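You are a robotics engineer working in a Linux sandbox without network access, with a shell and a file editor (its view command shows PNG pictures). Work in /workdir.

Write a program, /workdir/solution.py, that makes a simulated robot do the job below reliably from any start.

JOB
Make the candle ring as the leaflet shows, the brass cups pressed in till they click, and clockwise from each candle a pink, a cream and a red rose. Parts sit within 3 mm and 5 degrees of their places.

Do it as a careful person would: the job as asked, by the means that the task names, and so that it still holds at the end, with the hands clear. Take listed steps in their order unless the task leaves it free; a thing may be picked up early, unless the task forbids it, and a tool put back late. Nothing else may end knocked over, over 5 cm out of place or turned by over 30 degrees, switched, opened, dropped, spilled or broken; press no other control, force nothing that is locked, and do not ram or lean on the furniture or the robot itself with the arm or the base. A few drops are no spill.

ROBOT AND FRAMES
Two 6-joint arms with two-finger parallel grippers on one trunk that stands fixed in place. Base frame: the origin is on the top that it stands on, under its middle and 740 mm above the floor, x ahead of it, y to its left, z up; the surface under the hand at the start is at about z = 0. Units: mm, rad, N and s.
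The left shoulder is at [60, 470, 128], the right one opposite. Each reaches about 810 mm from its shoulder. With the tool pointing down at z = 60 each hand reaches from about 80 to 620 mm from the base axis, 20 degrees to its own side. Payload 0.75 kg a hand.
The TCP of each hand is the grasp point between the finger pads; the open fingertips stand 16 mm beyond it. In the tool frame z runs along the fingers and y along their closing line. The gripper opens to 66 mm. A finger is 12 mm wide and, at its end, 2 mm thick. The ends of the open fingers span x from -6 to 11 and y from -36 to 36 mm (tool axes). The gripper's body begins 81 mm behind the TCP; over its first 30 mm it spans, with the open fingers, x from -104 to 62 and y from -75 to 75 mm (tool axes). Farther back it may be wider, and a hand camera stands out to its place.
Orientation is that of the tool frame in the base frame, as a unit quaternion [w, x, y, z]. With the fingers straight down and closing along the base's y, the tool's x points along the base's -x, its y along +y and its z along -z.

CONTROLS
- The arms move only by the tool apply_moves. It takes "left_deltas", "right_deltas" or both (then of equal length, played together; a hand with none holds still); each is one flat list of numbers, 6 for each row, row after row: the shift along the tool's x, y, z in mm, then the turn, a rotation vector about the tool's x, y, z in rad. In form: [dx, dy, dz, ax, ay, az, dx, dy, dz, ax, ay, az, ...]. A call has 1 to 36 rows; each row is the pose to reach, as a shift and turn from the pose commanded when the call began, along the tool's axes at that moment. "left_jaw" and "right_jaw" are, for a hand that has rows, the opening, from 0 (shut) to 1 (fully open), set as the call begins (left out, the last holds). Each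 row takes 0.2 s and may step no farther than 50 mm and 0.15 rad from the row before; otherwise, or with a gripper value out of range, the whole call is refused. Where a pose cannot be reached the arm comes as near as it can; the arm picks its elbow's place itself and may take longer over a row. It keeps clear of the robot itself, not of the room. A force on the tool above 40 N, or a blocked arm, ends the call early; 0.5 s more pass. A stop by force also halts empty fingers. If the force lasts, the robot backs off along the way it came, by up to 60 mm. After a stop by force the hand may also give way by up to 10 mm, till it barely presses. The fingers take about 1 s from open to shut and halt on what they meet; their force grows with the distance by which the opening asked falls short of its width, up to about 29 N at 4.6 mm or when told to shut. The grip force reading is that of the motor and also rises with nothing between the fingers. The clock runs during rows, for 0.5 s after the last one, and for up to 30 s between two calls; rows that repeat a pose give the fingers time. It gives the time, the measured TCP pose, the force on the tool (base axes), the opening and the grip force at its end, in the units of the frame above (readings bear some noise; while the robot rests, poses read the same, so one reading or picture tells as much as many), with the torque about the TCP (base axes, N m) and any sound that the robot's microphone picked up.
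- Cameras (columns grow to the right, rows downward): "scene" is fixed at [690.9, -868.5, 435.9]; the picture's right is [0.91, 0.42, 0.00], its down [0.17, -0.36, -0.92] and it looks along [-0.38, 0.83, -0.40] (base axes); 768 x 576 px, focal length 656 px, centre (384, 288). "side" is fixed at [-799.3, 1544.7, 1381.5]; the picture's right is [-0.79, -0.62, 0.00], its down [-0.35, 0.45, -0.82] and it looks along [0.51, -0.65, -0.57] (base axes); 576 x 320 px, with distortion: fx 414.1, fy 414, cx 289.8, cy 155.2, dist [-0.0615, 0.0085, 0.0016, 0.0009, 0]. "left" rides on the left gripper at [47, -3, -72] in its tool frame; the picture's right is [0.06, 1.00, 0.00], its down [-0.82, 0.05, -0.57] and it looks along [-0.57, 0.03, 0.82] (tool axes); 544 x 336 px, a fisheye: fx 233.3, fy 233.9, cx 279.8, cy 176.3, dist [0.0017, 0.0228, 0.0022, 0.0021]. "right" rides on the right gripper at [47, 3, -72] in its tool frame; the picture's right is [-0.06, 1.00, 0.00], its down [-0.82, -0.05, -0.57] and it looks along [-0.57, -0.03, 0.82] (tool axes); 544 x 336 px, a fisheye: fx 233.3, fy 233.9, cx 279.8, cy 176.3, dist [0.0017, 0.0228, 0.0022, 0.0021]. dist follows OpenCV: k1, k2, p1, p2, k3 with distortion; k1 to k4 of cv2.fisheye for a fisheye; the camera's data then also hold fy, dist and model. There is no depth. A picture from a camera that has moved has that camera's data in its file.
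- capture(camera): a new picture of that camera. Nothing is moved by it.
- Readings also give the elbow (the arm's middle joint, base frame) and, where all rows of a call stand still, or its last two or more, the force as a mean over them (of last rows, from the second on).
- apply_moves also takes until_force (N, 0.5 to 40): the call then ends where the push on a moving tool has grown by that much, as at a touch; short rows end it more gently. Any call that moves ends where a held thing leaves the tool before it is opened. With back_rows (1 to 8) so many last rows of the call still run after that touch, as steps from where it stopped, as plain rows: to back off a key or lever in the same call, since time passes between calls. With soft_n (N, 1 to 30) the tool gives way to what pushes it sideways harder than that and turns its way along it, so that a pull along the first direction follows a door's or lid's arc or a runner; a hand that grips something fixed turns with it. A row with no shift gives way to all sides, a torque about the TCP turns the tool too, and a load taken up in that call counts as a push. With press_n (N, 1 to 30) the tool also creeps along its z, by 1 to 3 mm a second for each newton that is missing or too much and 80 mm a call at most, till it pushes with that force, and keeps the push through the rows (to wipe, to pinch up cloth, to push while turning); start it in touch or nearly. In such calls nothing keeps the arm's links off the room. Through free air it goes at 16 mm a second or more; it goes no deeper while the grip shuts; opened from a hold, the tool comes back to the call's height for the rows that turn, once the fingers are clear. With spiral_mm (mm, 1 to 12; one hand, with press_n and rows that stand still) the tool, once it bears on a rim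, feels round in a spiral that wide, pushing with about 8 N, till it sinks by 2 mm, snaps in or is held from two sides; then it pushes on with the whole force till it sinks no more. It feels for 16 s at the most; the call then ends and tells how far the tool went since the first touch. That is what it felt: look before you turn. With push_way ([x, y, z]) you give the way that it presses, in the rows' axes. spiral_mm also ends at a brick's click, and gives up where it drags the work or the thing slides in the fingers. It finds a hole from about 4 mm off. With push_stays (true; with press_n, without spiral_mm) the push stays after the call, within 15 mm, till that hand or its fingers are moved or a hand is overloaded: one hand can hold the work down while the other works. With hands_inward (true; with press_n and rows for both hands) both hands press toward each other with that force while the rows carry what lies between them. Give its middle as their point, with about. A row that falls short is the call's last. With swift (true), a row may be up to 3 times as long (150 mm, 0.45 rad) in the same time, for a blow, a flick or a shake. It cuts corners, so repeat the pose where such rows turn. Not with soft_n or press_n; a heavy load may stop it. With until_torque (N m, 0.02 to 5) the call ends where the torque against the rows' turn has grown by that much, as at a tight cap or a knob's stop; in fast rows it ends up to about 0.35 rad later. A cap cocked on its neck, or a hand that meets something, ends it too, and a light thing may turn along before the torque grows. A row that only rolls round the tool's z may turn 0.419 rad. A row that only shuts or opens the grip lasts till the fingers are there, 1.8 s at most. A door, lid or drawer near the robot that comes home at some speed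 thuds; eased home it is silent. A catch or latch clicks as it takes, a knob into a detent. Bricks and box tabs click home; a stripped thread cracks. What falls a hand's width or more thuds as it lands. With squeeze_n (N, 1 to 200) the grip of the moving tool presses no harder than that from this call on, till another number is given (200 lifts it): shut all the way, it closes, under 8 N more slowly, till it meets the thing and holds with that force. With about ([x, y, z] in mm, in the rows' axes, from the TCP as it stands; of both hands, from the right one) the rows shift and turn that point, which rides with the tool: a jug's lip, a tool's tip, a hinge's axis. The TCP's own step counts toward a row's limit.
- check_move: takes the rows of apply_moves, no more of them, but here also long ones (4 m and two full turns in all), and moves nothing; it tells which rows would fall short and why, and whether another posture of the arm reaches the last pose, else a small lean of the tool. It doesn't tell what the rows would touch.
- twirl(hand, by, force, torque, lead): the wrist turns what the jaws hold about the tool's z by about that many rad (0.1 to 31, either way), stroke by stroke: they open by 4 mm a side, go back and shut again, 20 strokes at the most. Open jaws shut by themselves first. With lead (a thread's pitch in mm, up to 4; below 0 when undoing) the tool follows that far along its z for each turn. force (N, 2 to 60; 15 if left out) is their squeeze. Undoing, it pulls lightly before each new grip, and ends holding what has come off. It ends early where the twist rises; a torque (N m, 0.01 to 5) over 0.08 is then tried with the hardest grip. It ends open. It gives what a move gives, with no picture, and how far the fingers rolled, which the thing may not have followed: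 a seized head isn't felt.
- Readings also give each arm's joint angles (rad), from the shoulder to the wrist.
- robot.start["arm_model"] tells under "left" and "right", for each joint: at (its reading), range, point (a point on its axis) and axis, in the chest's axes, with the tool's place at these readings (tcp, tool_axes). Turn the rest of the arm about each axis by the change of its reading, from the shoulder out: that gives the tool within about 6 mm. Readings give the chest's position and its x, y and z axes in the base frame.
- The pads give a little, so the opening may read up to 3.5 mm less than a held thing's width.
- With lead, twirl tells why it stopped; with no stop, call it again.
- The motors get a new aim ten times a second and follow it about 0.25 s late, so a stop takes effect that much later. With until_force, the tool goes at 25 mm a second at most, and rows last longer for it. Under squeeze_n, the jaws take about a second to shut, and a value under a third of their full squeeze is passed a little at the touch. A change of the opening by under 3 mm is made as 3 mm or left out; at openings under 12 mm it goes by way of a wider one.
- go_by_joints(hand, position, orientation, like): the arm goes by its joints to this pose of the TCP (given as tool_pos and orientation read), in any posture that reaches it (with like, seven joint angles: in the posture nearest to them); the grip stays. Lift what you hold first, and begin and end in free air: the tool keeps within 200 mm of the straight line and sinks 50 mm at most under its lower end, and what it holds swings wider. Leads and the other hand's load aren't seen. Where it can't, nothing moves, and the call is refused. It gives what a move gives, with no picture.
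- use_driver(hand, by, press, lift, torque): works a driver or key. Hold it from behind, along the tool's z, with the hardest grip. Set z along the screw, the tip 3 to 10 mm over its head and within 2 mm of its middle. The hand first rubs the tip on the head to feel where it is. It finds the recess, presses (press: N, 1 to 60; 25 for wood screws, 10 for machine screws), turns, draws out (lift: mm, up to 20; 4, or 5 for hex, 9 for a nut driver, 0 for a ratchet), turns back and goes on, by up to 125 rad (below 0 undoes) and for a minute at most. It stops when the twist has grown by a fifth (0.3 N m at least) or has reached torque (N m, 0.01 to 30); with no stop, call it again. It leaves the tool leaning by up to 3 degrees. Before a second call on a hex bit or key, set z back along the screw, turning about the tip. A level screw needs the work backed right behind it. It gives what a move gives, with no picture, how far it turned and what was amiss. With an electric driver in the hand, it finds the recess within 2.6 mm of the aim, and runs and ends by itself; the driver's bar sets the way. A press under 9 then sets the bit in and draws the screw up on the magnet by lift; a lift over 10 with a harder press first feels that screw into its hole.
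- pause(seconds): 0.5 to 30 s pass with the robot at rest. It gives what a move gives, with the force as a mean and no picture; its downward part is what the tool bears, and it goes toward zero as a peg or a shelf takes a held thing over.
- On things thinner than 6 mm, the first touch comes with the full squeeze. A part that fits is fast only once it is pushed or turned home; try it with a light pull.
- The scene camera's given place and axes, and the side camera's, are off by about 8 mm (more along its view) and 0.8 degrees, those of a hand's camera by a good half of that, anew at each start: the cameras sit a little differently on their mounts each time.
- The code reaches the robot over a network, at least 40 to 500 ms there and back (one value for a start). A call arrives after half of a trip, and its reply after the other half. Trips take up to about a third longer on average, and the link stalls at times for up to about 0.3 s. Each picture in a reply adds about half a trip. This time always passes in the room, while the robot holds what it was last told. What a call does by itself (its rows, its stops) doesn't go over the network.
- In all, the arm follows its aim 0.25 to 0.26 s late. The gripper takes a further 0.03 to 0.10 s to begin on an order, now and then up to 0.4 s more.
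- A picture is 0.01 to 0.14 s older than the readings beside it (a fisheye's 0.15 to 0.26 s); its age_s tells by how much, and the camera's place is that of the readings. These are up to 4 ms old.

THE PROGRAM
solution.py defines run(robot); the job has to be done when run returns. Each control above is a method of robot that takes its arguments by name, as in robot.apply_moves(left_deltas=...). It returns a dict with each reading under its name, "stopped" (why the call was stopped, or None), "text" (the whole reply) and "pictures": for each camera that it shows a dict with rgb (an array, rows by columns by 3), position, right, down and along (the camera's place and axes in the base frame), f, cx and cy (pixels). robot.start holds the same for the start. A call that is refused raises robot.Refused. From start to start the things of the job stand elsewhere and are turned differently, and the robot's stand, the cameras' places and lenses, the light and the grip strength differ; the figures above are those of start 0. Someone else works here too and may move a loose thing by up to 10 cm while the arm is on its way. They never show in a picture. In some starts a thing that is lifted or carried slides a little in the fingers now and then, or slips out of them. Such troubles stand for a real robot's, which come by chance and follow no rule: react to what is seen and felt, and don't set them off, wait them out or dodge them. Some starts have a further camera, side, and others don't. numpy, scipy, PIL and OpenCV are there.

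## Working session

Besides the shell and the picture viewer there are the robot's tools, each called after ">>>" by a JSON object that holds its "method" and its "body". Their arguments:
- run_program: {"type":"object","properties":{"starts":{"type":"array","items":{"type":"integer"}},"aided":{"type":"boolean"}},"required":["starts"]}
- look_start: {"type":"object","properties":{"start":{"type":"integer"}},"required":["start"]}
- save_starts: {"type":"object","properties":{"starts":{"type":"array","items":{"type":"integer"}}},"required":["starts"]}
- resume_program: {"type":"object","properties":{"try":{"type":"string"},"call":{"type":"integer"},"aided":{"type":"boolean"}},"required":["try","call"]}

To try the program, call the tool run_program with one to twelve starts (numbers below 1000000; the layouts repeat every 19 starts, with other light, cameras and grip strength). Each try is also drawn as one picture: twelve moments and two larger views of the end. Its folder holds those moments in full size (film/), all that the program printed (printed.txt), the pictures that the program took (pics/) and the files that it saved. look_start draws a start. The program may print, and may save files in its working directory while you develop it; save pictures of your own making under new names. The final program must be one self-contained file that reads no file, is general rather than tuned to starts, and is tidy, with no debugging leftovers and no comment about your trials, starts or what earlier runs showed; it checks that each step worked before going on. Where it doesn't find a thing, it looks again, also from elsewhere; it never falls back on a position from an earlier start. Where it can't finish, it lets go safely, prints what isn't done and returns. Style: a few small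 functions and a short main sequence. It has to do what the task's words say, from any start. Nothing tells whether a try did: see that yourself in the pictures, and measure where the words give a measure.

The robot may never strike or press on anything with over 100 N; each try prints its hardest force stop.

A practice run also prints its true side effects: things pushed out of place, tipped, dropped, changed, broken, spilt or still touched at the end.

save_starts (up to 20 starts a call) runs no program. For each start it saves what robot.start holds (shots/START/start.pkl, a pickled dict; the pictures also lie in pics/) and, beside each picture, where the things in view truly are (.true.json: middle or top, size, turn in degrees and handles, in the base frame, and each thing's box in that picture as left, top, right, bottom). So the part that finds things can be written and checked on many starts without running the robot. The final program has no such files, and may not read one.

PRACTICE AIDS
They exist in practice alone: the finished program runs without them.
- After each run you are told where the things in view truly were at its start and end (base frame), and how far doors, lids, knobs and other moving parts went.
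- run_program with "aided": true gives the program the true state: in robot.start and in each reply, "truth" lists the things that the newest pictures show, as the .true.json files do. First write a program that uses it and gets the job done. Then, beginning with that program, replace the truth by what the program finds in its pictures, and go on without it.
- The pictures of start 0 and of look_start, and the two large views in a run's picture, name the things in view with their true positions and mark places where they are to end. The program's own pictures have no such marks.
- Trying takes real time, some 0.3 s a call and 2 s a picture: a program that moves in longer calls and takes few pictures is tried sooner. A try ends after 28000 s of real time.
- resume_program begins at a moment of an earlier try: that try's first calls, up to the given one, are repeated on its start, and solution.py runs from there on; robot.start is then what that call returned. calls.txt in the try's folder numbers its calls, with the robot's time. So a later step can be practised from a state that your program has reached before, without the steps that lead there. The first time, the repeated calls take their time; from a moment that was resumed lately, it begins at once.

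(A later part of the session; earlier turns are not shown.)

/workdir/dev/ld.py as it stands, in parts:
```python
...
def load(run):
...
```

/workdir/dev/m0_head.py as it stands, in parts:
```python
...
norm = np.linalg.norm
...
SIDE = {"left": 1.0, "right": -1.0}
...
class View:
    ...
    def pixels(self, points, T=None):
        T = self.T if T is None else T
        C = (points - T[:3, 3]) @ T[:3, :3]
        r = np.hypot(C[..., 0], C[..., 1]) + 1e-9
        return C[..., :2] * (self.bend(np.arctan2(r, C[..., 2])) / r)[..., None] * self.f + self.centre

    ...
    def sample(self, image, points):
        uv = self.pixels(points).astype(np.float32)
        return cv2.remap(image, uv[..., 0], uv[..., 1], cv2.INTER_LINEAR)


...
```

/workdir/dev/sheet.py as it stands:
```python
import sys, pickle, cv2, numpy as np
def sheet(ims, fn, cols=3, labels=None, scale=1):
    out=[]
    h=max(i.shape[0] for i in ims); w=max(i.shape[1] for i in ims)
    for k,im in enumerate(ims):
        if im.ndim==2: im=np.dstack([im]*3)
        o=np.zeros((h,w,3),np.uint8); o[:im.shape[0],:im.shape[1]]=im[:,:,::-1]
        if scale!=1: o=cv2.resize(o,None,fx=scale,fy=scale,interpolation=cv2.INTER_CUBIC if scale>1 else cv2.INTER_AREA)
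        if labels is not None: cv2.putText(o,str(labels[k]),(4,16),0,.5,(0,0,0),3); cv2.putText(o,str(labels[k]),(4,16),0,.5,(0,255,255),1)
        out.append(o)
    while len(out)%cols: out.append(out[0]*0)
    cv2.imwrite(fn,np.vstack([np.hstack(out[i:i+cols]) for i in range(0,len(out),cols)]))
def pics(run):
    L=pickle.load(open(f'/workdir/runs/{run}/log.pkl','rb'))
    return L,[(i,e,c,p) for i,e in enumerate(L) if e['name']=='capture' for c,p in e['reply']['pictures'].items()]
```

>>> {"method": "run_program", "body": {"starts": [1,2,3,4,5,9,10,12,15,16,17,18]}}

```text
start 1: the program ran to its end; ended at 147 s after 86 calls; force stops 0; side effects: none; picture: runs/014_start1/film.png
truly, at the start (base frame, mm): moss ring middle [379.0, -2.0, 18.0], turned -91.0 degrees; leaf collar middle [261.0, -195.0, 8.0], turned -94.0 degrees; candle middle [417.0, -207.0, 61.0], turned -87.0 degrees; leaf collar middle [159.0, -277.0, 8.0], turned -11.0 degrees; candle middle [421.0, -275.0, 61.0], turned -87.0 degrees; leaf collar middle [447.0, -441.0, 8.0], turned -153.0 degrees; candle middle [424.0, -343.0, 61.0], turned -87.0 degrees; rose head middle [139.0, -79.0, 22.0], turned 59.0 degrees; rose head middle [224.0, 288.0, 27.0], turned -61.0 degrees; rose head middle [333.0, 191.0, 47.0], turned 151.0 degrees; rose head middle [195.0, 62.0, 22.0], turned 69.0 degrees; rose head middle [231.0, 455.0, 22.0], turned -128.0 degrees; rose head middle [96.0, 318.0, 22.0], turned -67.0 degrees; rose head middle [410.0, 340.0, 47.0], turned -24.0 degrees; rose head middle [417.0, 447.0, 22.0], turned -124.0 degrees; rose head middle [480.0, 304.0, 22.0], turned 2.0 degrees
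truly, at the end (base frame, mm): moss ring middle [379.0, -2.0, 18.0], turned -91.0 degrees; leaf collar middle [261.0, -195.0, 8.0], turned -94.0 degrees; candle middle [417.0, -207.0, 61.0], turned -87.0 degrees; leaf collar middle [159.0, -277.0, 8.0], turned -11.0 degrees; candle middle [421.0, -275.0, 61.0], turned -87.0 degrees; leaf collar middle [447.0, -441.0, 8.0], turned -153.0 degrees; candle middle [424.0, -343.0, 61.0], turned -87.0 degrees; rose head middle [139.0, -79.0, 22.0], turned 59.0 degrees; rose head middle [224.0, 288.0, 27.0], turned -61.0 degrees; rose head middle [333.0, 191.0, 47.0], turned 151.0 degrees; rose head middle [195.0, 62.0, 22.0], turned 69.0 degrees; rose head middle [231.0, 455.0, 22.0], turned -128.0 degrees; rose head middle [96.0, 318.0, 22.0], turned -67.0 degrees; rose head middle [410.0, 340.0, 47.0], turned -24.0 degrees; rose head middle [417.0, 447.0, 22.0], turned -124.0 degrees; rose head middle [480.0, 304.0, 22.0], turned 2.0 degrees
calibration 18 0.19006670711584678
[381.21  -4.57  -0.02]

start 2: the program ran to its end; ended at 152 s after 86 calls; force stops 0; side effects: none; picture: runs/014_start2/film.png
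truly, at the start (base frame, mm): moss ring middle [390.0, 0.0, 18.0], turned -90.0 degrees; leaf collar middle [204.0, -202.0, 8.0], turned -104.0 degrees; candle middle [415.0, -217.0, 61.0], turned -88.0 degrees; leaf collar middle [202.0, -70.0, 8.0], turned -93.0 degrees; candle middle [417.0, -285.0, 61.0], turned -88.0 degrees; leaf collar middle [302.0, -442.0, 8.0], turned 175.0 degrees; candle middle [419.0, -353.0, 61.0], turned -88.0 degrees; rose head middle [100.0, 70.0, 22.0], turned -76.0 degrees; rose head middle [253.0, 376.0, 27.0], turned -148.0 degrees; rose head middle [494.0, 312.0, 22.0], turned -92.0 degrees; rose head middle [65.0, 241.0, 22.0], turned -70.0 degrees; rose head middle [485.0, 192.0, 22.0], turned 161.0 degrees; rose head middle [199.0, 325.0, 22.0], turned 176.0 degrees; rose head middle [480.0, 426.0, 22.0], turned 23.0 degrees; rose head middle [334.0, 192.0, 47.0], turned 47.0 degrees; rose head middle [370.0, 428.0, 22.0], turned 35.0 degrees
truly, at the end (base frame, mm): moss ring middle [390.0, 0.0, 18.0], turned -90.0 degrees; leaf collar middle [204.0, -202.0, 8.0], turned -104.0 degrees; candle middle [415.0, -217.0, 61.0], turned -88.0 degrees; leaf collar middle [202.0, -70.0, 8.0], turned -93.0 degrees; candle middle [417.0, -285.0, 61.0], turned -88.0 degrees; leaf collar middle [302.0, -442.0, 8.0], turned 175.0 degrees; candle middle [419.0, -353.0, 61.0], turned -88.0 degrees; rose head middle [100.0, 70.0, 22.0], turned -76.0 degrees; rose head middle [253.0, 376.0, 27.0], turned -148.0 degrees; rose head middle [494.0, 312.0, 22.0], turned -92.0 degrees; rose head middle [65.0, 241.0, 22.0], turned -70.0 degrees; rose head middle [485.0, 192.0, 22.0], turned 161.0 degrees; rose head middle [199.0, 325.0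, 22.0], turned 176.0 degrees; rose head middle [480.0, 426.0, 22.0], turned 23.0 degrees; rose head middle [334.0, 192.0, 47.0], turned 47.0 degrees; rose head middle [370.0, 428.0, 22.0], turned 35.0 degrees
calibration 19 0.17945529148123868
[388.03   1.13   0.01]

start 3: the program ran to its end; ended at 143 s after 86 calls; force stops 0; side effects: none; picture: runs/014_start3/film.png
truly, at the start (base frame, mm): moss ring middle [315.0, -49.0, 18.0], turned -92.0 degrees; leaf collar middle [100.0, -230.0, 8.0], turned -43.0 degrees; candle middle [379.0, -257.0, 61.0], turned -90.0 degrees; leaf collar middle [370.0, -507.0, 8.0], turned 151.0 degrees; candle middle [379.0, -325.0, 61.0], turned -90.0 degrees; leaf collar middle [225.0, -509.0, 8.0], turned -171.0 degrees; candle middle [379.0, -393.0, 61.0], turned -90.0 degrees; rose head middle [118.0, 85.0, 22.0], turned -145.0 degrees; rose head middle [212.0, 290.0, 47.0], turned -19.0 degrees; rose head middle [106.0, -93.0, 22.0], turned -177.0 degrees; rose head middle [0.0, 156.0, 22.0], turned 154.0 degrees; rose head middle [111.0, 338.0, 22.0], turned 93.0 degrees; rose head middle [443.0, 145.0, 22.0], turned -5.0 degrees; rose head middle [410.0, 305.0, 26.0], turned 91.0 degrees; rose head middle [288.0, 395.0, 22.0], turned 151.0 degrees; rose head middle [210.0, 215.0, 47.0], turned 118.0 degrees
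truly, at the end (base frame, mm): moss ring middle [315.0, -49.0, 18.0], turned -92.0 degrees; leaf collar middle [100.0, -230.0, 8.0], turned -43.0 degrees; candle middle [379.0, -257.0, 61.0], turned -90.0 degrees; leaf collar middle [370.0, -507.0, 8.0], turned 151.0 degrees; candle middle [379.0, -325.0, 61.0], turned -90.0 degrees; leaf collar middle [225.0, -509.0, 8.0], turned -171.0 degrees; candle middle [379.0, -393.0, 61.0], turned -90.0 degrees; rose head middle [118.0, 85.0, 22.0], turned -145.0 degrees; rose head middle [212.0, 290.0, 47.0], turned -19.0 degrees; rose head middle [106.0, -93.0, 22.0], turned -177.0 degrees; rose head middle [0.0, 156.0, 22.0], turned 154.0 degrees; rose head middle [111.0, 338.0, 22.0], turned 93.0 degrees; rose head middle [443.0, 145.0, 22.0], turned -5.0 degrees; rose head middle [410.0, 305.0, 26.0], turned 91.0 degrees; rose head middle [288.0, 395.0, 22.0], turned 151.0 degrees; rose head middle [210.0, 215.0, 47.0], turned 118.0 degrees
calibration 22 0.29882639272174555
[317.75 -48.11  -0.04]

start 4: the program ran to its end; ended at 173 s after 86 calls; force stops 0; side effects: none; picture: runs/014_start4/film.png
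truly, at the start (base frame, mm): moss ring middle [355.0, -5.0, 18.0], turned -90.0 degrees; leaf collar middle [181.0, -195.0, 8.0], turned -90.0 degrees; candle middle [429.0, -207.0, 61.0], turned -90.0 degrees; leaf collar middle [309.0, -431.0, 8.0], turned 90.0 degrees; candle middle [429.0, -275.0, 61.0], turned -90.0 degrees; leaf collar middle [577.0, -308.0, 8.0], turned -100.0 degrees; candle middle [429.0, -343.0, 61.0], turned -90.0 degrees; rose head middle [315.0, 461.0, 22.0], turned -117.0 degrees; rose head middle [497.0, 332.0, 22.0], turned -84.0 degrees; rose head middle [495.0, 193.0, 22.0], turned -101.0 degrees; rose head middle [424.0, 462.0, 22.0], turned 132.0 degrees; rose head middle [476.0, 258.0, 22.0], turned 143.0 degrees; rose head middle [74.0, 265.0, 22.0], turned 13.0 degrees; rose head middle [154.0, 55.0, 22.0], turned 61.0 degrees; rose head middle [372.0, 159.0, 29.0], turned 21.0 degrees; rose head middle [205.0, 223.0, 25.0], turned -89.0 degrees
truly, at the end (base frame, mm): moss ring middle [355.0, -5.0, 18.0], turned -90.0 degrees; leaf collar middle [181.0, -195.0, 8.0], turned -90.0 degrees; candle middle [429.0, -207.0, 61.0], turned -90.0 degrees; leaf collar middle [309.0, -431.0, 8.0], turned 90.0 degrees; candle middle [429.0, -275.0, 61.0], turned -90.0 degrees; leaf collar middle [577.0, -308.0, 8.0], turned -100.0 degrees; candle middle [429.0, -343.0, 61.0], turned -90.0 degrees; rose head middle [315.0, 461.0, 22.0], turned -117.0 degrees; rose head middle [497.0, 332.0, 22.0], turned -84.0 degrees; rose head middle [495.0, 193.0, 22.0], turned -101.0 degrees; rose head middle [424.0, 462.0, 22.0], turned 132.0 degrees; rose head middle [476.0, 258.0, 22.0], turned 143.0 degrees; rose head middle [74.0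, 265.0, 22.0], turned 13.0 degrees; rose head middle [154.0, 55.0, 22.0], turned 61.0 degrees; rose head middle [372.0, 159.0, 29.0], turned 21.0 degrees; rose head middle [205.0, 223.0, 25.0], turned -89.0 degrees
calibration 19 0.13439822008342703
[351.99  -4.45   0.  ]

start 5: the program ran to its end; ended at 175 s after 86 calls; force stops 0; side effects: none; picture: runs/014_start5/film.png
truly, at the start (base frame, mm): moss ring middle [369.0, -33.0, 18.0], turned -89.0 degrees; leaf collar middle [175.0, -14.0, 8.0], turned -94.0 degrees; candle middle [429.0, -207.0, 61.0], turned -90.0 degrees; leaf collar middle [160.0, -229.0, 8.0], turned -54.0 degrees; candle middle [429.0, -275.0, 61.0], turned -90.0 degrees; leaf collar middle [45.0, -306.0, 8.0], turned -72.0 degrees; candle middle [429.0, -343.0, 61.0], turned -90.0 degrees; rose head middle [337.0, 265.0, 47.0], turned -90.0 degrees; rose head middle [310.0, 447.0, 22.0], turned -129.0 degrees; rose head middle [401.0, 407.0, 22.0], turned 170.0 degrees; rose head middle [93.0, 119.0, 22.0], turned 72.0 degrees; rose head middle [192.0, 174.0, 22.0], turned -16.0 degrees; rose head middle [492.0, 392.0, 22.0], turned -162.0 degrees; rose head middle [446.0, 217.0, 27.0], turned 111.0 degrees; rose head middle [488.0, 153.0, 22.0], turned 20.0 degrees; rose head middle [119.0, 287.0, 22.0], turned 122.0 degrees
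truly, at the end (base frame, mm): moss ring middle [369.0, -33.0, 18.0], turned -89.0 degrees; leaf collar middle [175.0, -14.0, 8.0], turned -94.0 degrees; candle middle [429.0, -207.0, 61.0], turned -90.0 degrees; leaf collar middle [160.0, -229.0, 8.0], turned -54.0 degrees; candle middle [429.0, -275.0, 61.0], turned -90.0 degrees; leaf collar middle [45.0, -306.0, 8.0], turned -72.0 degrees; candle middle [429.0, -343.0, 61.0], turned -90.0 degrees; rose head middle [337.0, 265.0, 47.0], turned -90.0 degrees; rose head middle [310.0, 447.0, 22.0], turned -129.0 degrees; rose head middle [401.0, 407.0, 22.0], turned 170.0 degrees; rose head middle [93.0, 119.0, 22.0], turned 72.0 degrees; rose head middle [192.0, 174.0, 22.0], turned -16.0 degrees; rose head middle [492.0, 392.0, 22.0], turned -162.0 degrees; rose head middle [446.0, 217.0, 27.0], turned 111.0 degrees; rose head middle [488.0, 153.0, 22.0], turned 20.0 degrees; rose head middle [119.0, 287.0, 22.0], turned 122.0 degrees
calibration 20 0.14847789981368245
[372.57 -30.24   0.03]

start 9: the program ran to its end; ended at 155 s after 86 calls; force stops 0; side effects: none; picture: runs/014_start9/film.png
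truly, at the start (base frame, mm): moss ring middle [355.0, -5.0, 18.0], turned -90.0 degrees; leaf collar middle [234.0, -199.0, 8.0], turned -80.0 degrees; candle middle [429.0, -207.0, 61.0], turned -90.0 degrees; leaf collar middle [115.0, -37.0, 8.0], turned 28.0 degrees; candle middle [429.0, -275.0, 61.0], turned -90.0 degrees; leaf collar middle [224.0, -379.0, 8.0], turned -44.0 degrees; candle middle [429.0, -343.0, 61.0], turned -90.0 degrees; rose head middle [337.0, 265.0, 47.0], turned -90.0 degrees; rose head middle [202.0, 453.0, 22.0], turned 0.0 degrees; rose head middle [119.0, 160.0, 22.0], turned 50.0 degrees; rose head middle [287.0, 476.0, 22.0], turned -17.0 degrees; rose head middle [488.0, 383.0, 22.0], turned -2.0 degrees; rose head middle [354.0, 436.0, 21.0], turned -118.0 degrees; rose head middle [476.0, 269.0, 24.0], turned 96.0 degrees; rose head middle [386.0, 155.0, 27.0], turned 39.0 degrees; rose head middle [137.0, 274.0, 22.0], turned 89.0 degrees
truly, at the end (base frame, mm): moss ring middle [355.0, -5.0, 18.0], turned -90.0 degrees; leaf collar middle [234.0, -199.0, 8.0], turned -80.0 degrees; candle middle [429.0, -207.0, 61.0], turned -90.0 degrees; leaf collar middle [115.0, -37.0, 8.0], turned 28.0 degrees; candle middle [429.0, -275.0, 61.0], turned -90.0 degrees; leaf collar middle [224.0, -379.0, 8.0], turned -44.0 degrees; candle middle [429.0, -343.0, 61.0], turned -90.0 degrees; rose head middle [337.0, 265.0, 47.0], turned -90.0 degrees; rose head middle [202.0, 453.0, 22.0], turned 0.0 degrees; rose head middle [119.0, 160.0, 22.0], turned 50.0 degrees; rose head middle [287.0, 476.0, 22.0], turned -17.0 degrees; rose head middle [488.0, 383.0, 22.0], turned -2.0 degrees; rose head middle [354.0, 436.0, 21.0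], turned -118.0 degrees; rose head middle [476.0, 269.0, 24.0], turned 96.0 degrees; rose head middle [386.0, 155.0, 27.0], turned 39.0 degrees; rose head middle [137.0, 274.0, 22.0], turned 89.0 degrees
calibration 23 0.18832293784985232
[358.18  -4.71  -0.  ]

start 10: the program ran to its end; ended at 178 s after 86 calls; force stops 0; side effects: none; picture: runs/014_start10/film.png
truly, at the start (base frame, mm): moss ring middle [319.0, -35.0, 18.0], turned -98.0 degrees; leaf collar middle [127.0, -135.0, 8.0], turned -84.0 degrees; candle middle [364.0, -253.0, 61.0], turned -90.0 degrees; leaf collar middle [150.0, -346.0, 8.0], turned -44.0 degrees; candle middle [364.0, -321.0, 61.0], turned -90.0 degrees; leaf collar middle [229.0, -486.0, 8.0], turned 77.0 degrees; candle middle [364.0, -389.0, 61.0], turned -90.0 degrees; rose head middle [431.0, 356.0, 22.0], turned 62.0 degrees; rose head middle [354.0, 386.0, 22.0], turned -50.0 degrees; rose head middle [50.0, 221.0, 22.0], turned -133.0 degrees; rose head middle [103.0, 317.0, 22.0], turned 135.0 degrees; rose head middle [436.0, 195.0, 22.0], turned 88.0 degrees; rose head middle [262.0, 405.0, 22.0], turned -131.0 degrees; rose head middle [360.0, 290.0, 47.0], turned -24.0 degrees; rose head middle [443.0, 272.0, 22.0], turned 5.0 degrees; rose head middle [210.0, 215.0, 47.0], turned 118.0 degrees
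truly, at the end (base frame, mm): moss ring middle [319.0, -35.0, 18.0], turned -98.0 degrees; leaf collar middle [127.0, -135.0, 8.0], turned -84.0 degrees; candle middle [364.0, -253.0, 61.0], turned -90.0 degrees; leaf collar middle [150.0, -346.0, 8.0], turned -44.0 degrees; candle middle [364.0, -321.0, 61.0], turned -90.0 degrees; leaf collar middle [229.0, -486.0, 8.0], turned 77.0 degrees; candle middle [364.0, -389.0, 61.0], turned -90.0 degrees; rose head middle [431.0, 356.0, 22.0], turned 62.0 degrees; rose head middle [354.0, 386.0, 22.0], turned -50.0 degrees; rose head middle [50.0, 221.0, 22.0], turned -133.0 degrees; rose head middle [103.0, 317.0, 22.0], turned 135.0 degrees; rose head middle [436.0, 195.0, 22.0], turned 88.0 degrees; rose head middle [262.0, 405.0, 22.0], turned -131.0 degrees; rose head middle [360.0, 290.0, 47.0], turned -24.0 degrees; rose head middle [443.0, 272.0, 22.0], turned 5.0 degrees; rose head middle [210.0, 215.0, 47.0], turned 118.0 degrees
calibration 21 0.12792305021927478
[319.68 -32.76  -0.13]

start 12: the program ran to its end; ended at 170 s after 86 calls; force stops 0; side effects: none; picture: runs/014_start12/film.png
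truly, at the start (base frame, mm): moss ring middle [346.0, -28.0, 18.0], turned -87.0 degrees; leaf collar middle [133.0, -207.0, 8.0], turned -147.0 degrees; candle middle [419.0, -204.0, 61.0], turned -92.0 degrees; leaf collar middle [535.0, -309.0, 8.0], turned -101.0 degrees; candle middle [416.0, -272.0, 61.0], turned -92.0 degrees; leaf collar middle [206.0, -418.0, 8.0], turned -14.0 degrees; candle middle [413.0, -340.0, 61.0], turned -92.0 degrees; rose head middle [216.0, 159.0, 25.0], turned -55.0 degrees; rose head middle [66.0, 231.0, 22.0], turned 148.0 degrees; rose head middle [535.0, -52.0, 22.0], turned 81.0 degrees; rose head middle [283.0, 174.0, 47.0], turned -173.0 degrees; rose head middle [412.0, 263.0, 47.0], turned -164.0 degrees; rose head middle [495.0, 252.0, 22.0], turned 166.0 degrees; rose head middle [354.0, 442.0, 22.0], turned -176.0 degrees; rose head middle [128.0, 51.0, 22.0], turned -166.0 degrees; rose head middle [170.0, 278.0, 22.0], turned -35.0 degrees
truly, at the end (base frame, mm): moss ring middle [346.0, -28.0, 18.0], turned -87.0 degrees; leaf collar middle [133.0, -207.0, 8.0], turned -147.0 degrees; candle middle [419.0, -204.0, 61.0], turned -92.0 degrees; leaf collar middle [535.0, -309.0, 8.0], turned -101.0 degrees; candle middle [416.0, -272.0, 61.0], turned -92.0 degrees; leaf collar middle [206.0, -418.0, 8.0], turned -14.0 degrees; candle middle [413.0, -340.0, 61.0], turned -92.0 degrees; rose head middle [216.0, 159.0, 25.0], turned -55.0 degrees; rose head middle [66.0, 231.0, 22.0], turned 148.0 degrees; rose head middle [535.0, -52.0, 22.0], turned 81.0 degrees; rose head middle [283.0, 174.0, 47.0], turned -173.0 degrees; rose head middle [412.0, 263.0, 47.0], turned -164.0 degrees; rose head middle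 [495.0, 252.0, 22.0], turned 166.0 degrees; rose head middle [354.0, 442.0, 22.0], turned -176.0 degrees; rose head middle [128.0, 51.0, 22.0], turned -166.0 degrees; rose head middle [170.0, 278.0, 22.0], turned -35.0 degrees
calibration 23 0.16283605193890507
[348.9  -24.91   0.05]

start 15: the program ran to its end; ended at 159 s after 86 calls; force stops 0; side effects: none; picture: runs/014_start15/film.png
truly, at the start (base frame, mm): moss ring middle [296.0, -64.0, 18.0], turned -88.0 degrees; leaf collar middle [118.0, -131.0, 8.0], turned -79.0 degrees; candle middle [379.0, -257.0, 61.0], turned -90.0 degrees; leaf collar middle [170.0, -353.0, 8.0], turned 116.0 degrees; candle middle [379.0, -325.0, 61.0], turned -90.0 degrees; leaf collar middle [531.0, -241.0, 8.0], turned -39.0 degrees; candle middle [379.0, -393.0, 61.0], turned -90.0 degrees; rose head middle [98.0, 126.0, 22.0], turned -172.0 degrees; rose head middle [87.0, 324.0, 22.0], turned -61.0 degrees; rose head middle [332.0, 101.0, 26.0], turned -44.0 degrees; rose head middle [165.0, 117.0, 22.0], turned 2.0 degrees; rose head middle [432.0, 304.0, 22.0], turned 5.0 degrees; rose head middle [222.0, 391.0, 22.0], turned 79.0 degrees; rose head middle [427.0, 119.0, 22.0], turned 8.0 degrees; rose head middle [354.0, 405.0, 22.0], turned -171.0 degrees; rose head middle [436.0, 184.0, 22.0], turned 68.0 degrees
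truly, at the end (base frame, mm): moss ring middle [296.0, -64.0, 18.0], turned -88.0 degrees; leaf collar middle [118.0, -131.0, 8.0], turned -79.0 degrees; candle middle [379.0, -257.0, 61.0], turned -90.0 degrees; leaf collar middle [170.0, -353.0, 8.0], turned 116.0 degrees; candle middle [379.0, -325.0, 61.0], turned -90.0 degrees; leaf collar middle [531.0, -241.0, 8.0], turned -39.0 degrees; candle middle [379.0, -393.0, 61.0], turned -90.0 degrees; rose head middle [98.0, 126.0, 22.0], turned -172.0 degrees; rose head middle [87.0, 324.0, 22.0], turned -61.0 degrees; rose head middle [332.0, 101.0, 26.0], turned -44.0 degrees; rose head middle [165.0, 117.0, 22.0], turned 2.0 degrees; rose head middle [432.0, 304.0, 22.0], turned 5.0 degrees; rose head middle [222.0, 391.0, 22.0], turned 79.0 degrees; rose head middle [427.0, 119.0, 22.0], turned 8.0 degrees; rose head middle [354.0, 405.0, 22.0], turned -171.0 degrees; rose head middle [436.0, 184.0, 22.0], turned 68.0 degrees
calibration 21 0.16258165483225162
[294.34 -68.41   0.02]

start 16: the program ran to its end; ended at 143 s after 86 calls; force stops 0; side effects: none; picture: runs/014_start16/film.png
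truly, at the start (base frame, mm): moss ring middle [305.0, -55.0, 18.0], turned -90.0 degrees; leaf collar middle [86.0, -105.0, 8.0], turned -3.0 degrees; candle middle [379.0, -257.0, 61.0], turned -90.0 degrees; leaf collar middle [219.0, -314.0, 8.0], turned -77.0 degrees; candle middle [379.0, -325.0, 61.0], turned -90.0 degrees; leaf collar middle [82.0, -325.0, 8.0], turned 159.0 degrees; candle middle [379.0, -393.0, 61.0], turned -90.0 degrees; rose head middle [26.0, 135.0, 22.0], turned 159.0 degrees; rose head middle [121.0, 11.0, 22.0], turned -103.0 degrees; rose head middle [445.0, 150.0, 22.0], turned -177.0 degrees; rose head middle [387.0, 154.0, 33.0], turned -61.0 degrees; rose head middle [96.0, 301.0, 22.0], turned -173.0 degrees; rose head middle [285.0, 383.0, 22.0], turned -56.0 degrees; rose head middle [434.0, 282.0, 21.0], turned -21.0 degrees; rose head middle [284.0, 142.0, 47.0], turned 47.0 degrees; rose head middle [210.0, 215.0, 47.0], turned 118.0 degrees
truly, at the end (base frame, mm): moss ring middle [305.0, -55.0, 18.0], turned -90.0 degrees; leaf collar middle [86.0, -105.0, 8.0], turned -3.0 degrees; candle middle [379.0, -257.0, 61.0], turned -90.0 degrees; leaf collar middle [219.0, -314.0, 8.0], turned -77.0 degrees; candle middle [379.0, -325.0, 61.0], turned -90.0 degrees; leaf collar middle [82.0, -325.0, 8.0], turned 159.0 degrees; candle middle [379.0, -393.0, 61.0], turned -90.0 degrees; rose head middle [26.0, 135.0, 22.0], turned 159.0 degrees; rose head middle [121.0, 11.0, 22.0], turned -103.0 degrees; rose head middle [445.0, 150.0, 22.0], turned -177.0 degrees; rose head middle [387.0, 154.0, 33.0], turned -61.0 degrees; rose head middle [96.0, 301.0, 22.0], turned -173.0 degrees; rose head middle [285.0, 383.0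, 22.0], turned -56.0 degrees; rose head middle [434.0, 282.0, 21.0], turned -21.0 degrees; rose head middle [284.0, 142.0, 47.0], turned 47.0 degrees; rose head middle [210.0, 215.0, 47.0], turned 118.0 degrees
calibration 23 0.22583775594943128
[307.24 -54.84   0.  ]

start 17: the program ran to its end; ended at 143 s after 86 calls; force stops 0; side effects: none; picture: runs/014_start17/film.png
truly, at the start (base frame, mm): moss ring middle [305.0, -55.0, 18.0], turned -90.0 degrees; leaf collar middle [201.0, -489.0, 8.0], turned -87.0 degrees; candle middle [373.0, -243.0, 61.0], turned -89.0 degrees; leaf collar middle [1.0, -216.0, 8.0], turned -152.0 degrees; candle middle [374.0, -311.0, 61.0], turned -89.0 degrees; leaf collar middle [223.0, -369.0, 8.0], turned -167.0 degrees; candle middle [375.0, -379.0, 61.0], turned -89.0 degrees; rose head middle [287.0, 215.0, 47.0], turned -90.0 degrees; rose head middle [440.0, 144.0, 22.0], turned 50.0 degrees; rose head middle [99.0, 103.0, 22.0], turned 176.0 degrees; rose head middle [78.0, -80.0, 22.0], turned 5.0 degrees; rose head middle [431.0, 354.0, 22.0], turned -24.0 degrees; rose head middle [255.0, 401.0, 22.0], turned -173.0 degrees; rose head middle [328.0, 355.0, 22.0], turned -110.0 degrees; rose head middle [145.0, 266.0, 25.0], turned -96.0 degrees; rose head middle [185.0, 340.0, 26.0], turned -177.0 degrees
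truly, at the end (base frame, mm): moss ring middle [305.0, -55.0, 18.0], turned -90.0 degrees; leaf collar middle [201.0, -489.0, 8.0], turned -87.0 degrees; candle middle [373.0, -243.0, 61.0], turned -89.0 degrees; leaf collar middle [1.0, -216.0, 8.0], turned -152.0 degrees; candle middle [374.0, -311.0, 61.0], turned -89.0 degrees; leaf collar middle [223.0, -369.0, 8.0], turned -167.0 degrees; candle middle [375.0, -379.0, 61.0], turned -89.0 degrees; rose head middle [287.0, 215.0, 47.0], turned -90.0 degrees; rose head middle [440.0, 144.0, 22.0], turned 50.0 degrees; rose head middle [99.0, 103.0, 22.0], turned 176.0 degrees; rose head middle [78.0, -80.0, 22.0], turned 5.0 degrees; rose head middle [431.0, 354.0, 22.0], turned -24.0 degrees; rose head middle [255.0, 401.0, 22.0], turned -173.0 degrees; rose head middle [328.0, 355.0, 22.0], turned -110.0 degrees; rose head middle [145.0, 266.0, 25.0], turned -96.0 degrees; rose head middle [185.0, 340.0, 26.0], turned -177.0 degrees
calibration 23 0.23181719919414356
[301.12 -55.81   0.  ]

start 18: the program ran to its end; ended at 145 s after 86 calls; force stops 0; side effects: none; picture: runs/014_start18/film.png
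truly, at the start (base frame, mm): moss ring middle [355.0, 95.0, 18.0], turned -90.0 degrees; leaf collar middle [265.0, -80.0, 8.0], turned -90.0 degrees; candle middle [500.0, -104.0, 61.0], turned -93.0 degrees; leaf collar middle [247.0, -203.0, 8.0], turned -59.0 degrees; candle middle [497.0, -172.0, 61.0], turned -93.0 degrees; leaf collar middle [172.0, -319.0, 8.0], turned -93.0 degrees; candle middle [493.0, -240.0, 61.0], turned -93.0 degrees; rose head middle [460.0, 446.0, 25.0], turned 64.0 degrees; rose head middle [272.0, 561.0, 22.0], turned -170.0 degrees; rose head middle [69.0, 325.0, 22.0], turned -93.0 degrees; rose head middle [360.0, 255.0, 27.0], turned 38.0 degrees; rose head middle [384.0, 544.0, 22.0], turned 5.0 degrees; rose head middle [307.0, 458.0, 47.0], turned -47.0 degrees; rose head middle [495.0, 207.0, 21.0], turned -22.0 degrees; rose head middle [93.0, 240.0, 22.0], turned 107.0 degrees; rose head middle [168.0, -24.0, 22.0], turned 59.0 degrees
truly, at the end (base frame, mm): moss ring middle [355.0, 95.0, 18.0], turned -90.0 degrees; leaf collar middle [265.0, -80.0, 8.0], turned -90.0 degrees; candle middle [500.0, -104.0, 61.0], turned -93.0 degrees; leaf collar middle [247.0, -203.0, 8.0], turned -59.0 degrees; candle middle [497.0, -172.0, 61.0], turned -93.0 degrees; leaf collar middle [172.0, -319.0, 8.0], turned -93.0 degrees; candle middle [493.0, -240.0, 61.0], turned -93.0 degrees; rose head middle [460.0, 446.0, 25.0], turned 64.0 degrees; rose head middle [272.0, 561.0, 22.0], turned -170.0 degrees; rose head middle [69.0, 325.0, 22.0], turned -93.0 degrees; rose head middle [360.0, 255.0, 27.0], turned 38.0 degrees; rose head middle [384.0, 544.0, 22.0], turned 5.0 degrees; rose head middle [307.0, 458.0, 47.0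], turned -47.0 degrees; rose head middle [495.0, 207.0, 21.0], turned -22.0 degrees; rose head middle [93.0, 240.0, 22.0], turned 107.0 degrees; rose head middle [168.0, -24.0, 22.0], turned 59.0 degrees
calibration 16 0.1718818292870495
[354.44  97.17   0.01]
```

```bash
cd /workdir/dev
cat >> ld.py <<'E'
import json
STARTS=[1,2,3,4,5,9,10,12,15,16,17,18]
def truth(s):
    T={}
    for f in glob.glob(f'/workdir/shots/{s%19}/pics/*.true.json'):
        for t in json.load(open(f))['things']: T[(t['name'],*t['centre'])]=t
    return list(T.values())
E
cat > t.py <<'E'
from ld import *
ims=[];lab=[]
X,Y=np.meshgrid(np.arange(700,-60,-1.5),np.arange(620,-600,-1.5),indexing='ij'); P=np.stack([X,Y,0*X+20],-1)
for s in (12,16,18,4):
    D=load(f'014_start{s}'); V=D['V']
    best=np.zeros(X.shape); im=np.zeros((*X.shape,3),np.uint8)
    for side in SIDE:
        L=[v for v in V.values() if v.arm.side==side]
        free=cv2.erode((np.max([v.rgb.min(2) for v in L],0)>.62*np.percentile(L[0].rgb.min(2),90)).astype(np.uint8),np.ones((7,7)))
        ch=[]
        for v in L:
            d=P-v.T[:3,3]; r=norm(d,axis=-1); w=v.sample(free,P)*(-d[...,2]/r)**2/r
            S=v.sample(v.rgb,P); im[w>best]=S[w>best]; best=np.maximum(best,w)
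            t=S[(w>0)&(X<520)&(X>0)&(r<400)&(S.min(2)>50)].astype(float); m=np.median(t,0); ch.append([m[1],np.median(np.log(t[:,0]/t[:,1])),np.median(np.log(t[:,2]/t[:,1]))])
        print(s,side,np.mean(ch,0),np.std(ch,0).round(3), np.max(ch,0)[0])
    ims.append(im); lab.append(s)
sheet(ims,'../v/a.png',2,lab)
E
python t.py
```

```text
12 left [183.35   0.07  -0.17] [15.52  0.    0.01] 212.0
12 right [188.45   0.04  -0.14] [8.77 0.01 0.01] 210.0
16 left [104.2    0.06  -0.17] [7.52 0.01 0.01] 121.0
16 right [188.6    0.05  -0.15] [9.56 0.01 0.02] 210.0
18 left [212.15   0.02  -0.12] [17.65  0.01  0.01] 241.0
18 right [254.8    0.    -0.01] [0.4  0.   0.03] 255.0
4 left [192.15  -0.02  -0.09] [13.01  0.01  0.01] 213.0
4 right [213.5    0.    -0.09] [13.51  0.01  0.01] 237.0
```

View /workdir/v/a.png

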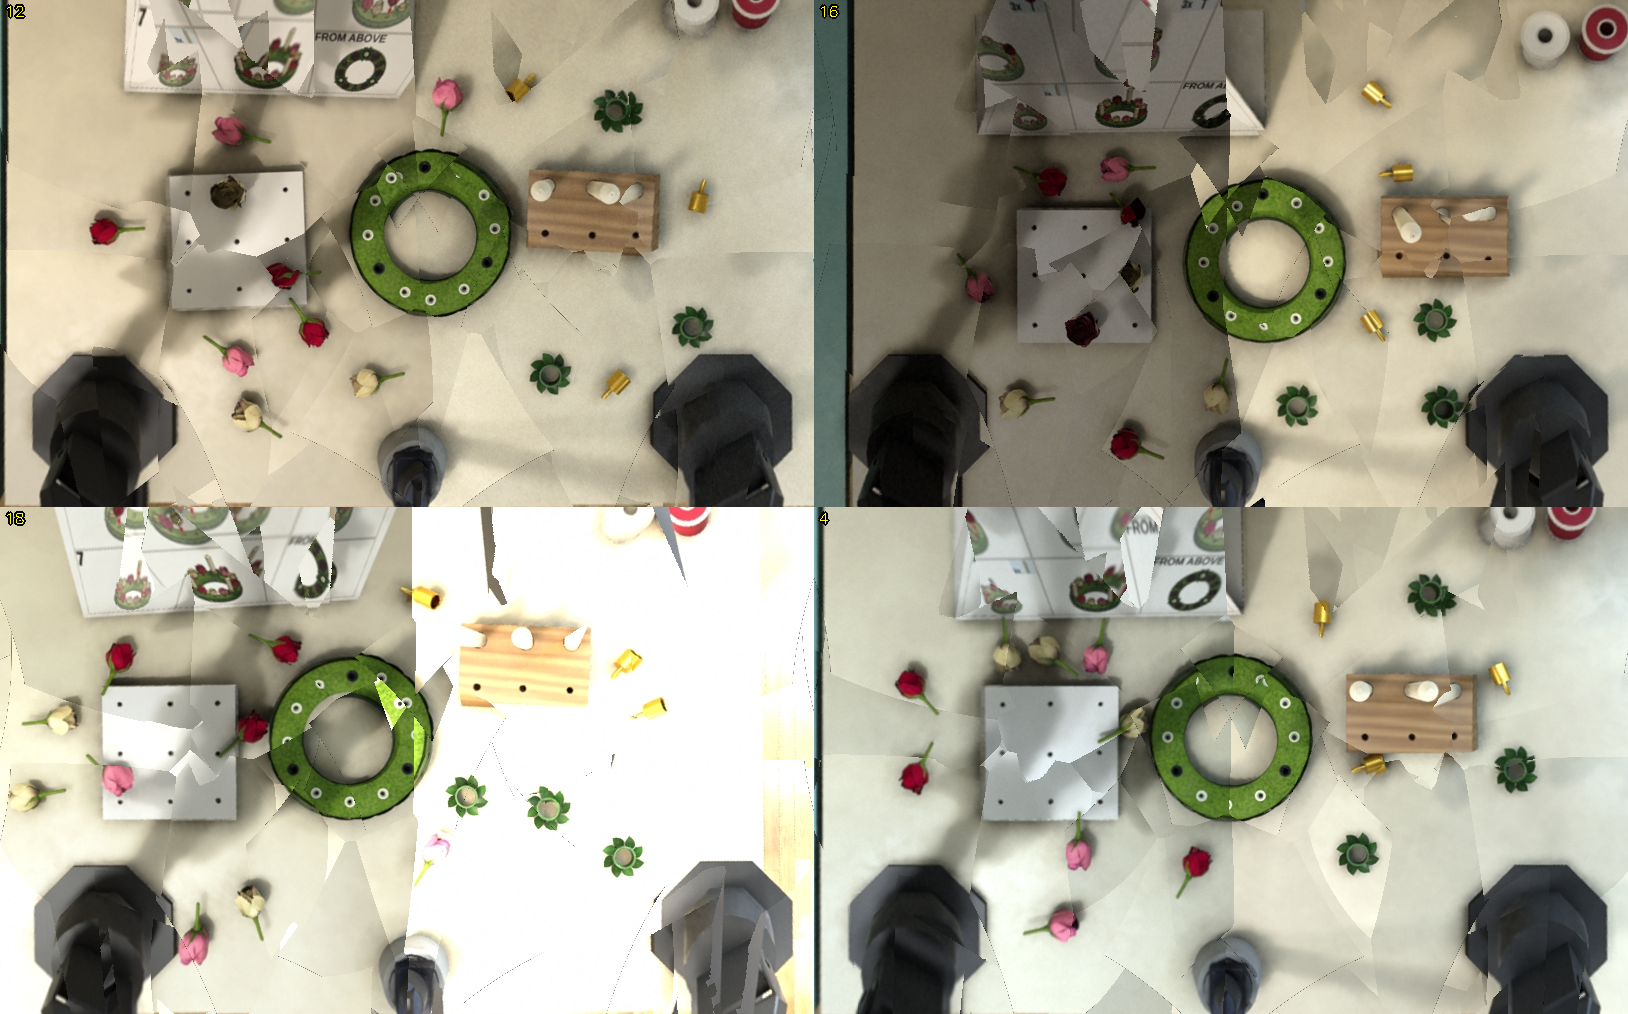

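```bash
cd /workdir/dev; rm ../v/a.png
cat > t.py <<'E'
from ld import *
out=[]
for s in range(19):
    S=pickle.load(open(f'../shots/{s}/start.pkl','rb'))
    out.append([s]+[int(np.percentile(S['pictures'][c]['rgb'][:130,100:440,1],70)) for c in ('left','right','scene')])
print(np.array(out).T)
D=load('014_start18'); V=D['V']
ims=[];lab=[]
for side in SIDE:
  L=[v for v in V.values() if v.arm.side==side]
  for t in truth(18):
    c=np.array(t['centre'])+[0,2,0]
    if t['name'] in('moss ring',): continue
    sc=sorted([(norm(v.T[:3,3]-c),v.i) for v in L if 40<v.pixels(c)[0]<500 and 20<v.pixels(c)[1]<130])
    if side=='left' : continue
    for d,i in sc[:2]:
        if d<650: 
            ims.append(cv2.resize(cv2.getRectSubPix(V[i].rgb,(int(28000/d),int(28000/d)),tuple(V[i].pixels(c))),(200,200),interpolation=cv2.INTER_CUBIC)); lab.append(f"{t['name'][:4]} {d:.0f}")
sheet(ims,'../v/a.png',7,lab)
E
python t.py
```

```text
[[  0   1   2   3   4   5   6   7   8   9  10  11  12  13  14  15  16  17  18]
 [188 206 193 164 169 150 168 166 168 182 177 162 167 189 214 177  84 167 206]
 [219 186 189 171 194 208 192 176 157 210 174 170 172 167 187 159 165 158 255]
 [181 242 162 159 165 166 156 158 166 147 179 172 177 174 165 184 187 166 182]]
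```

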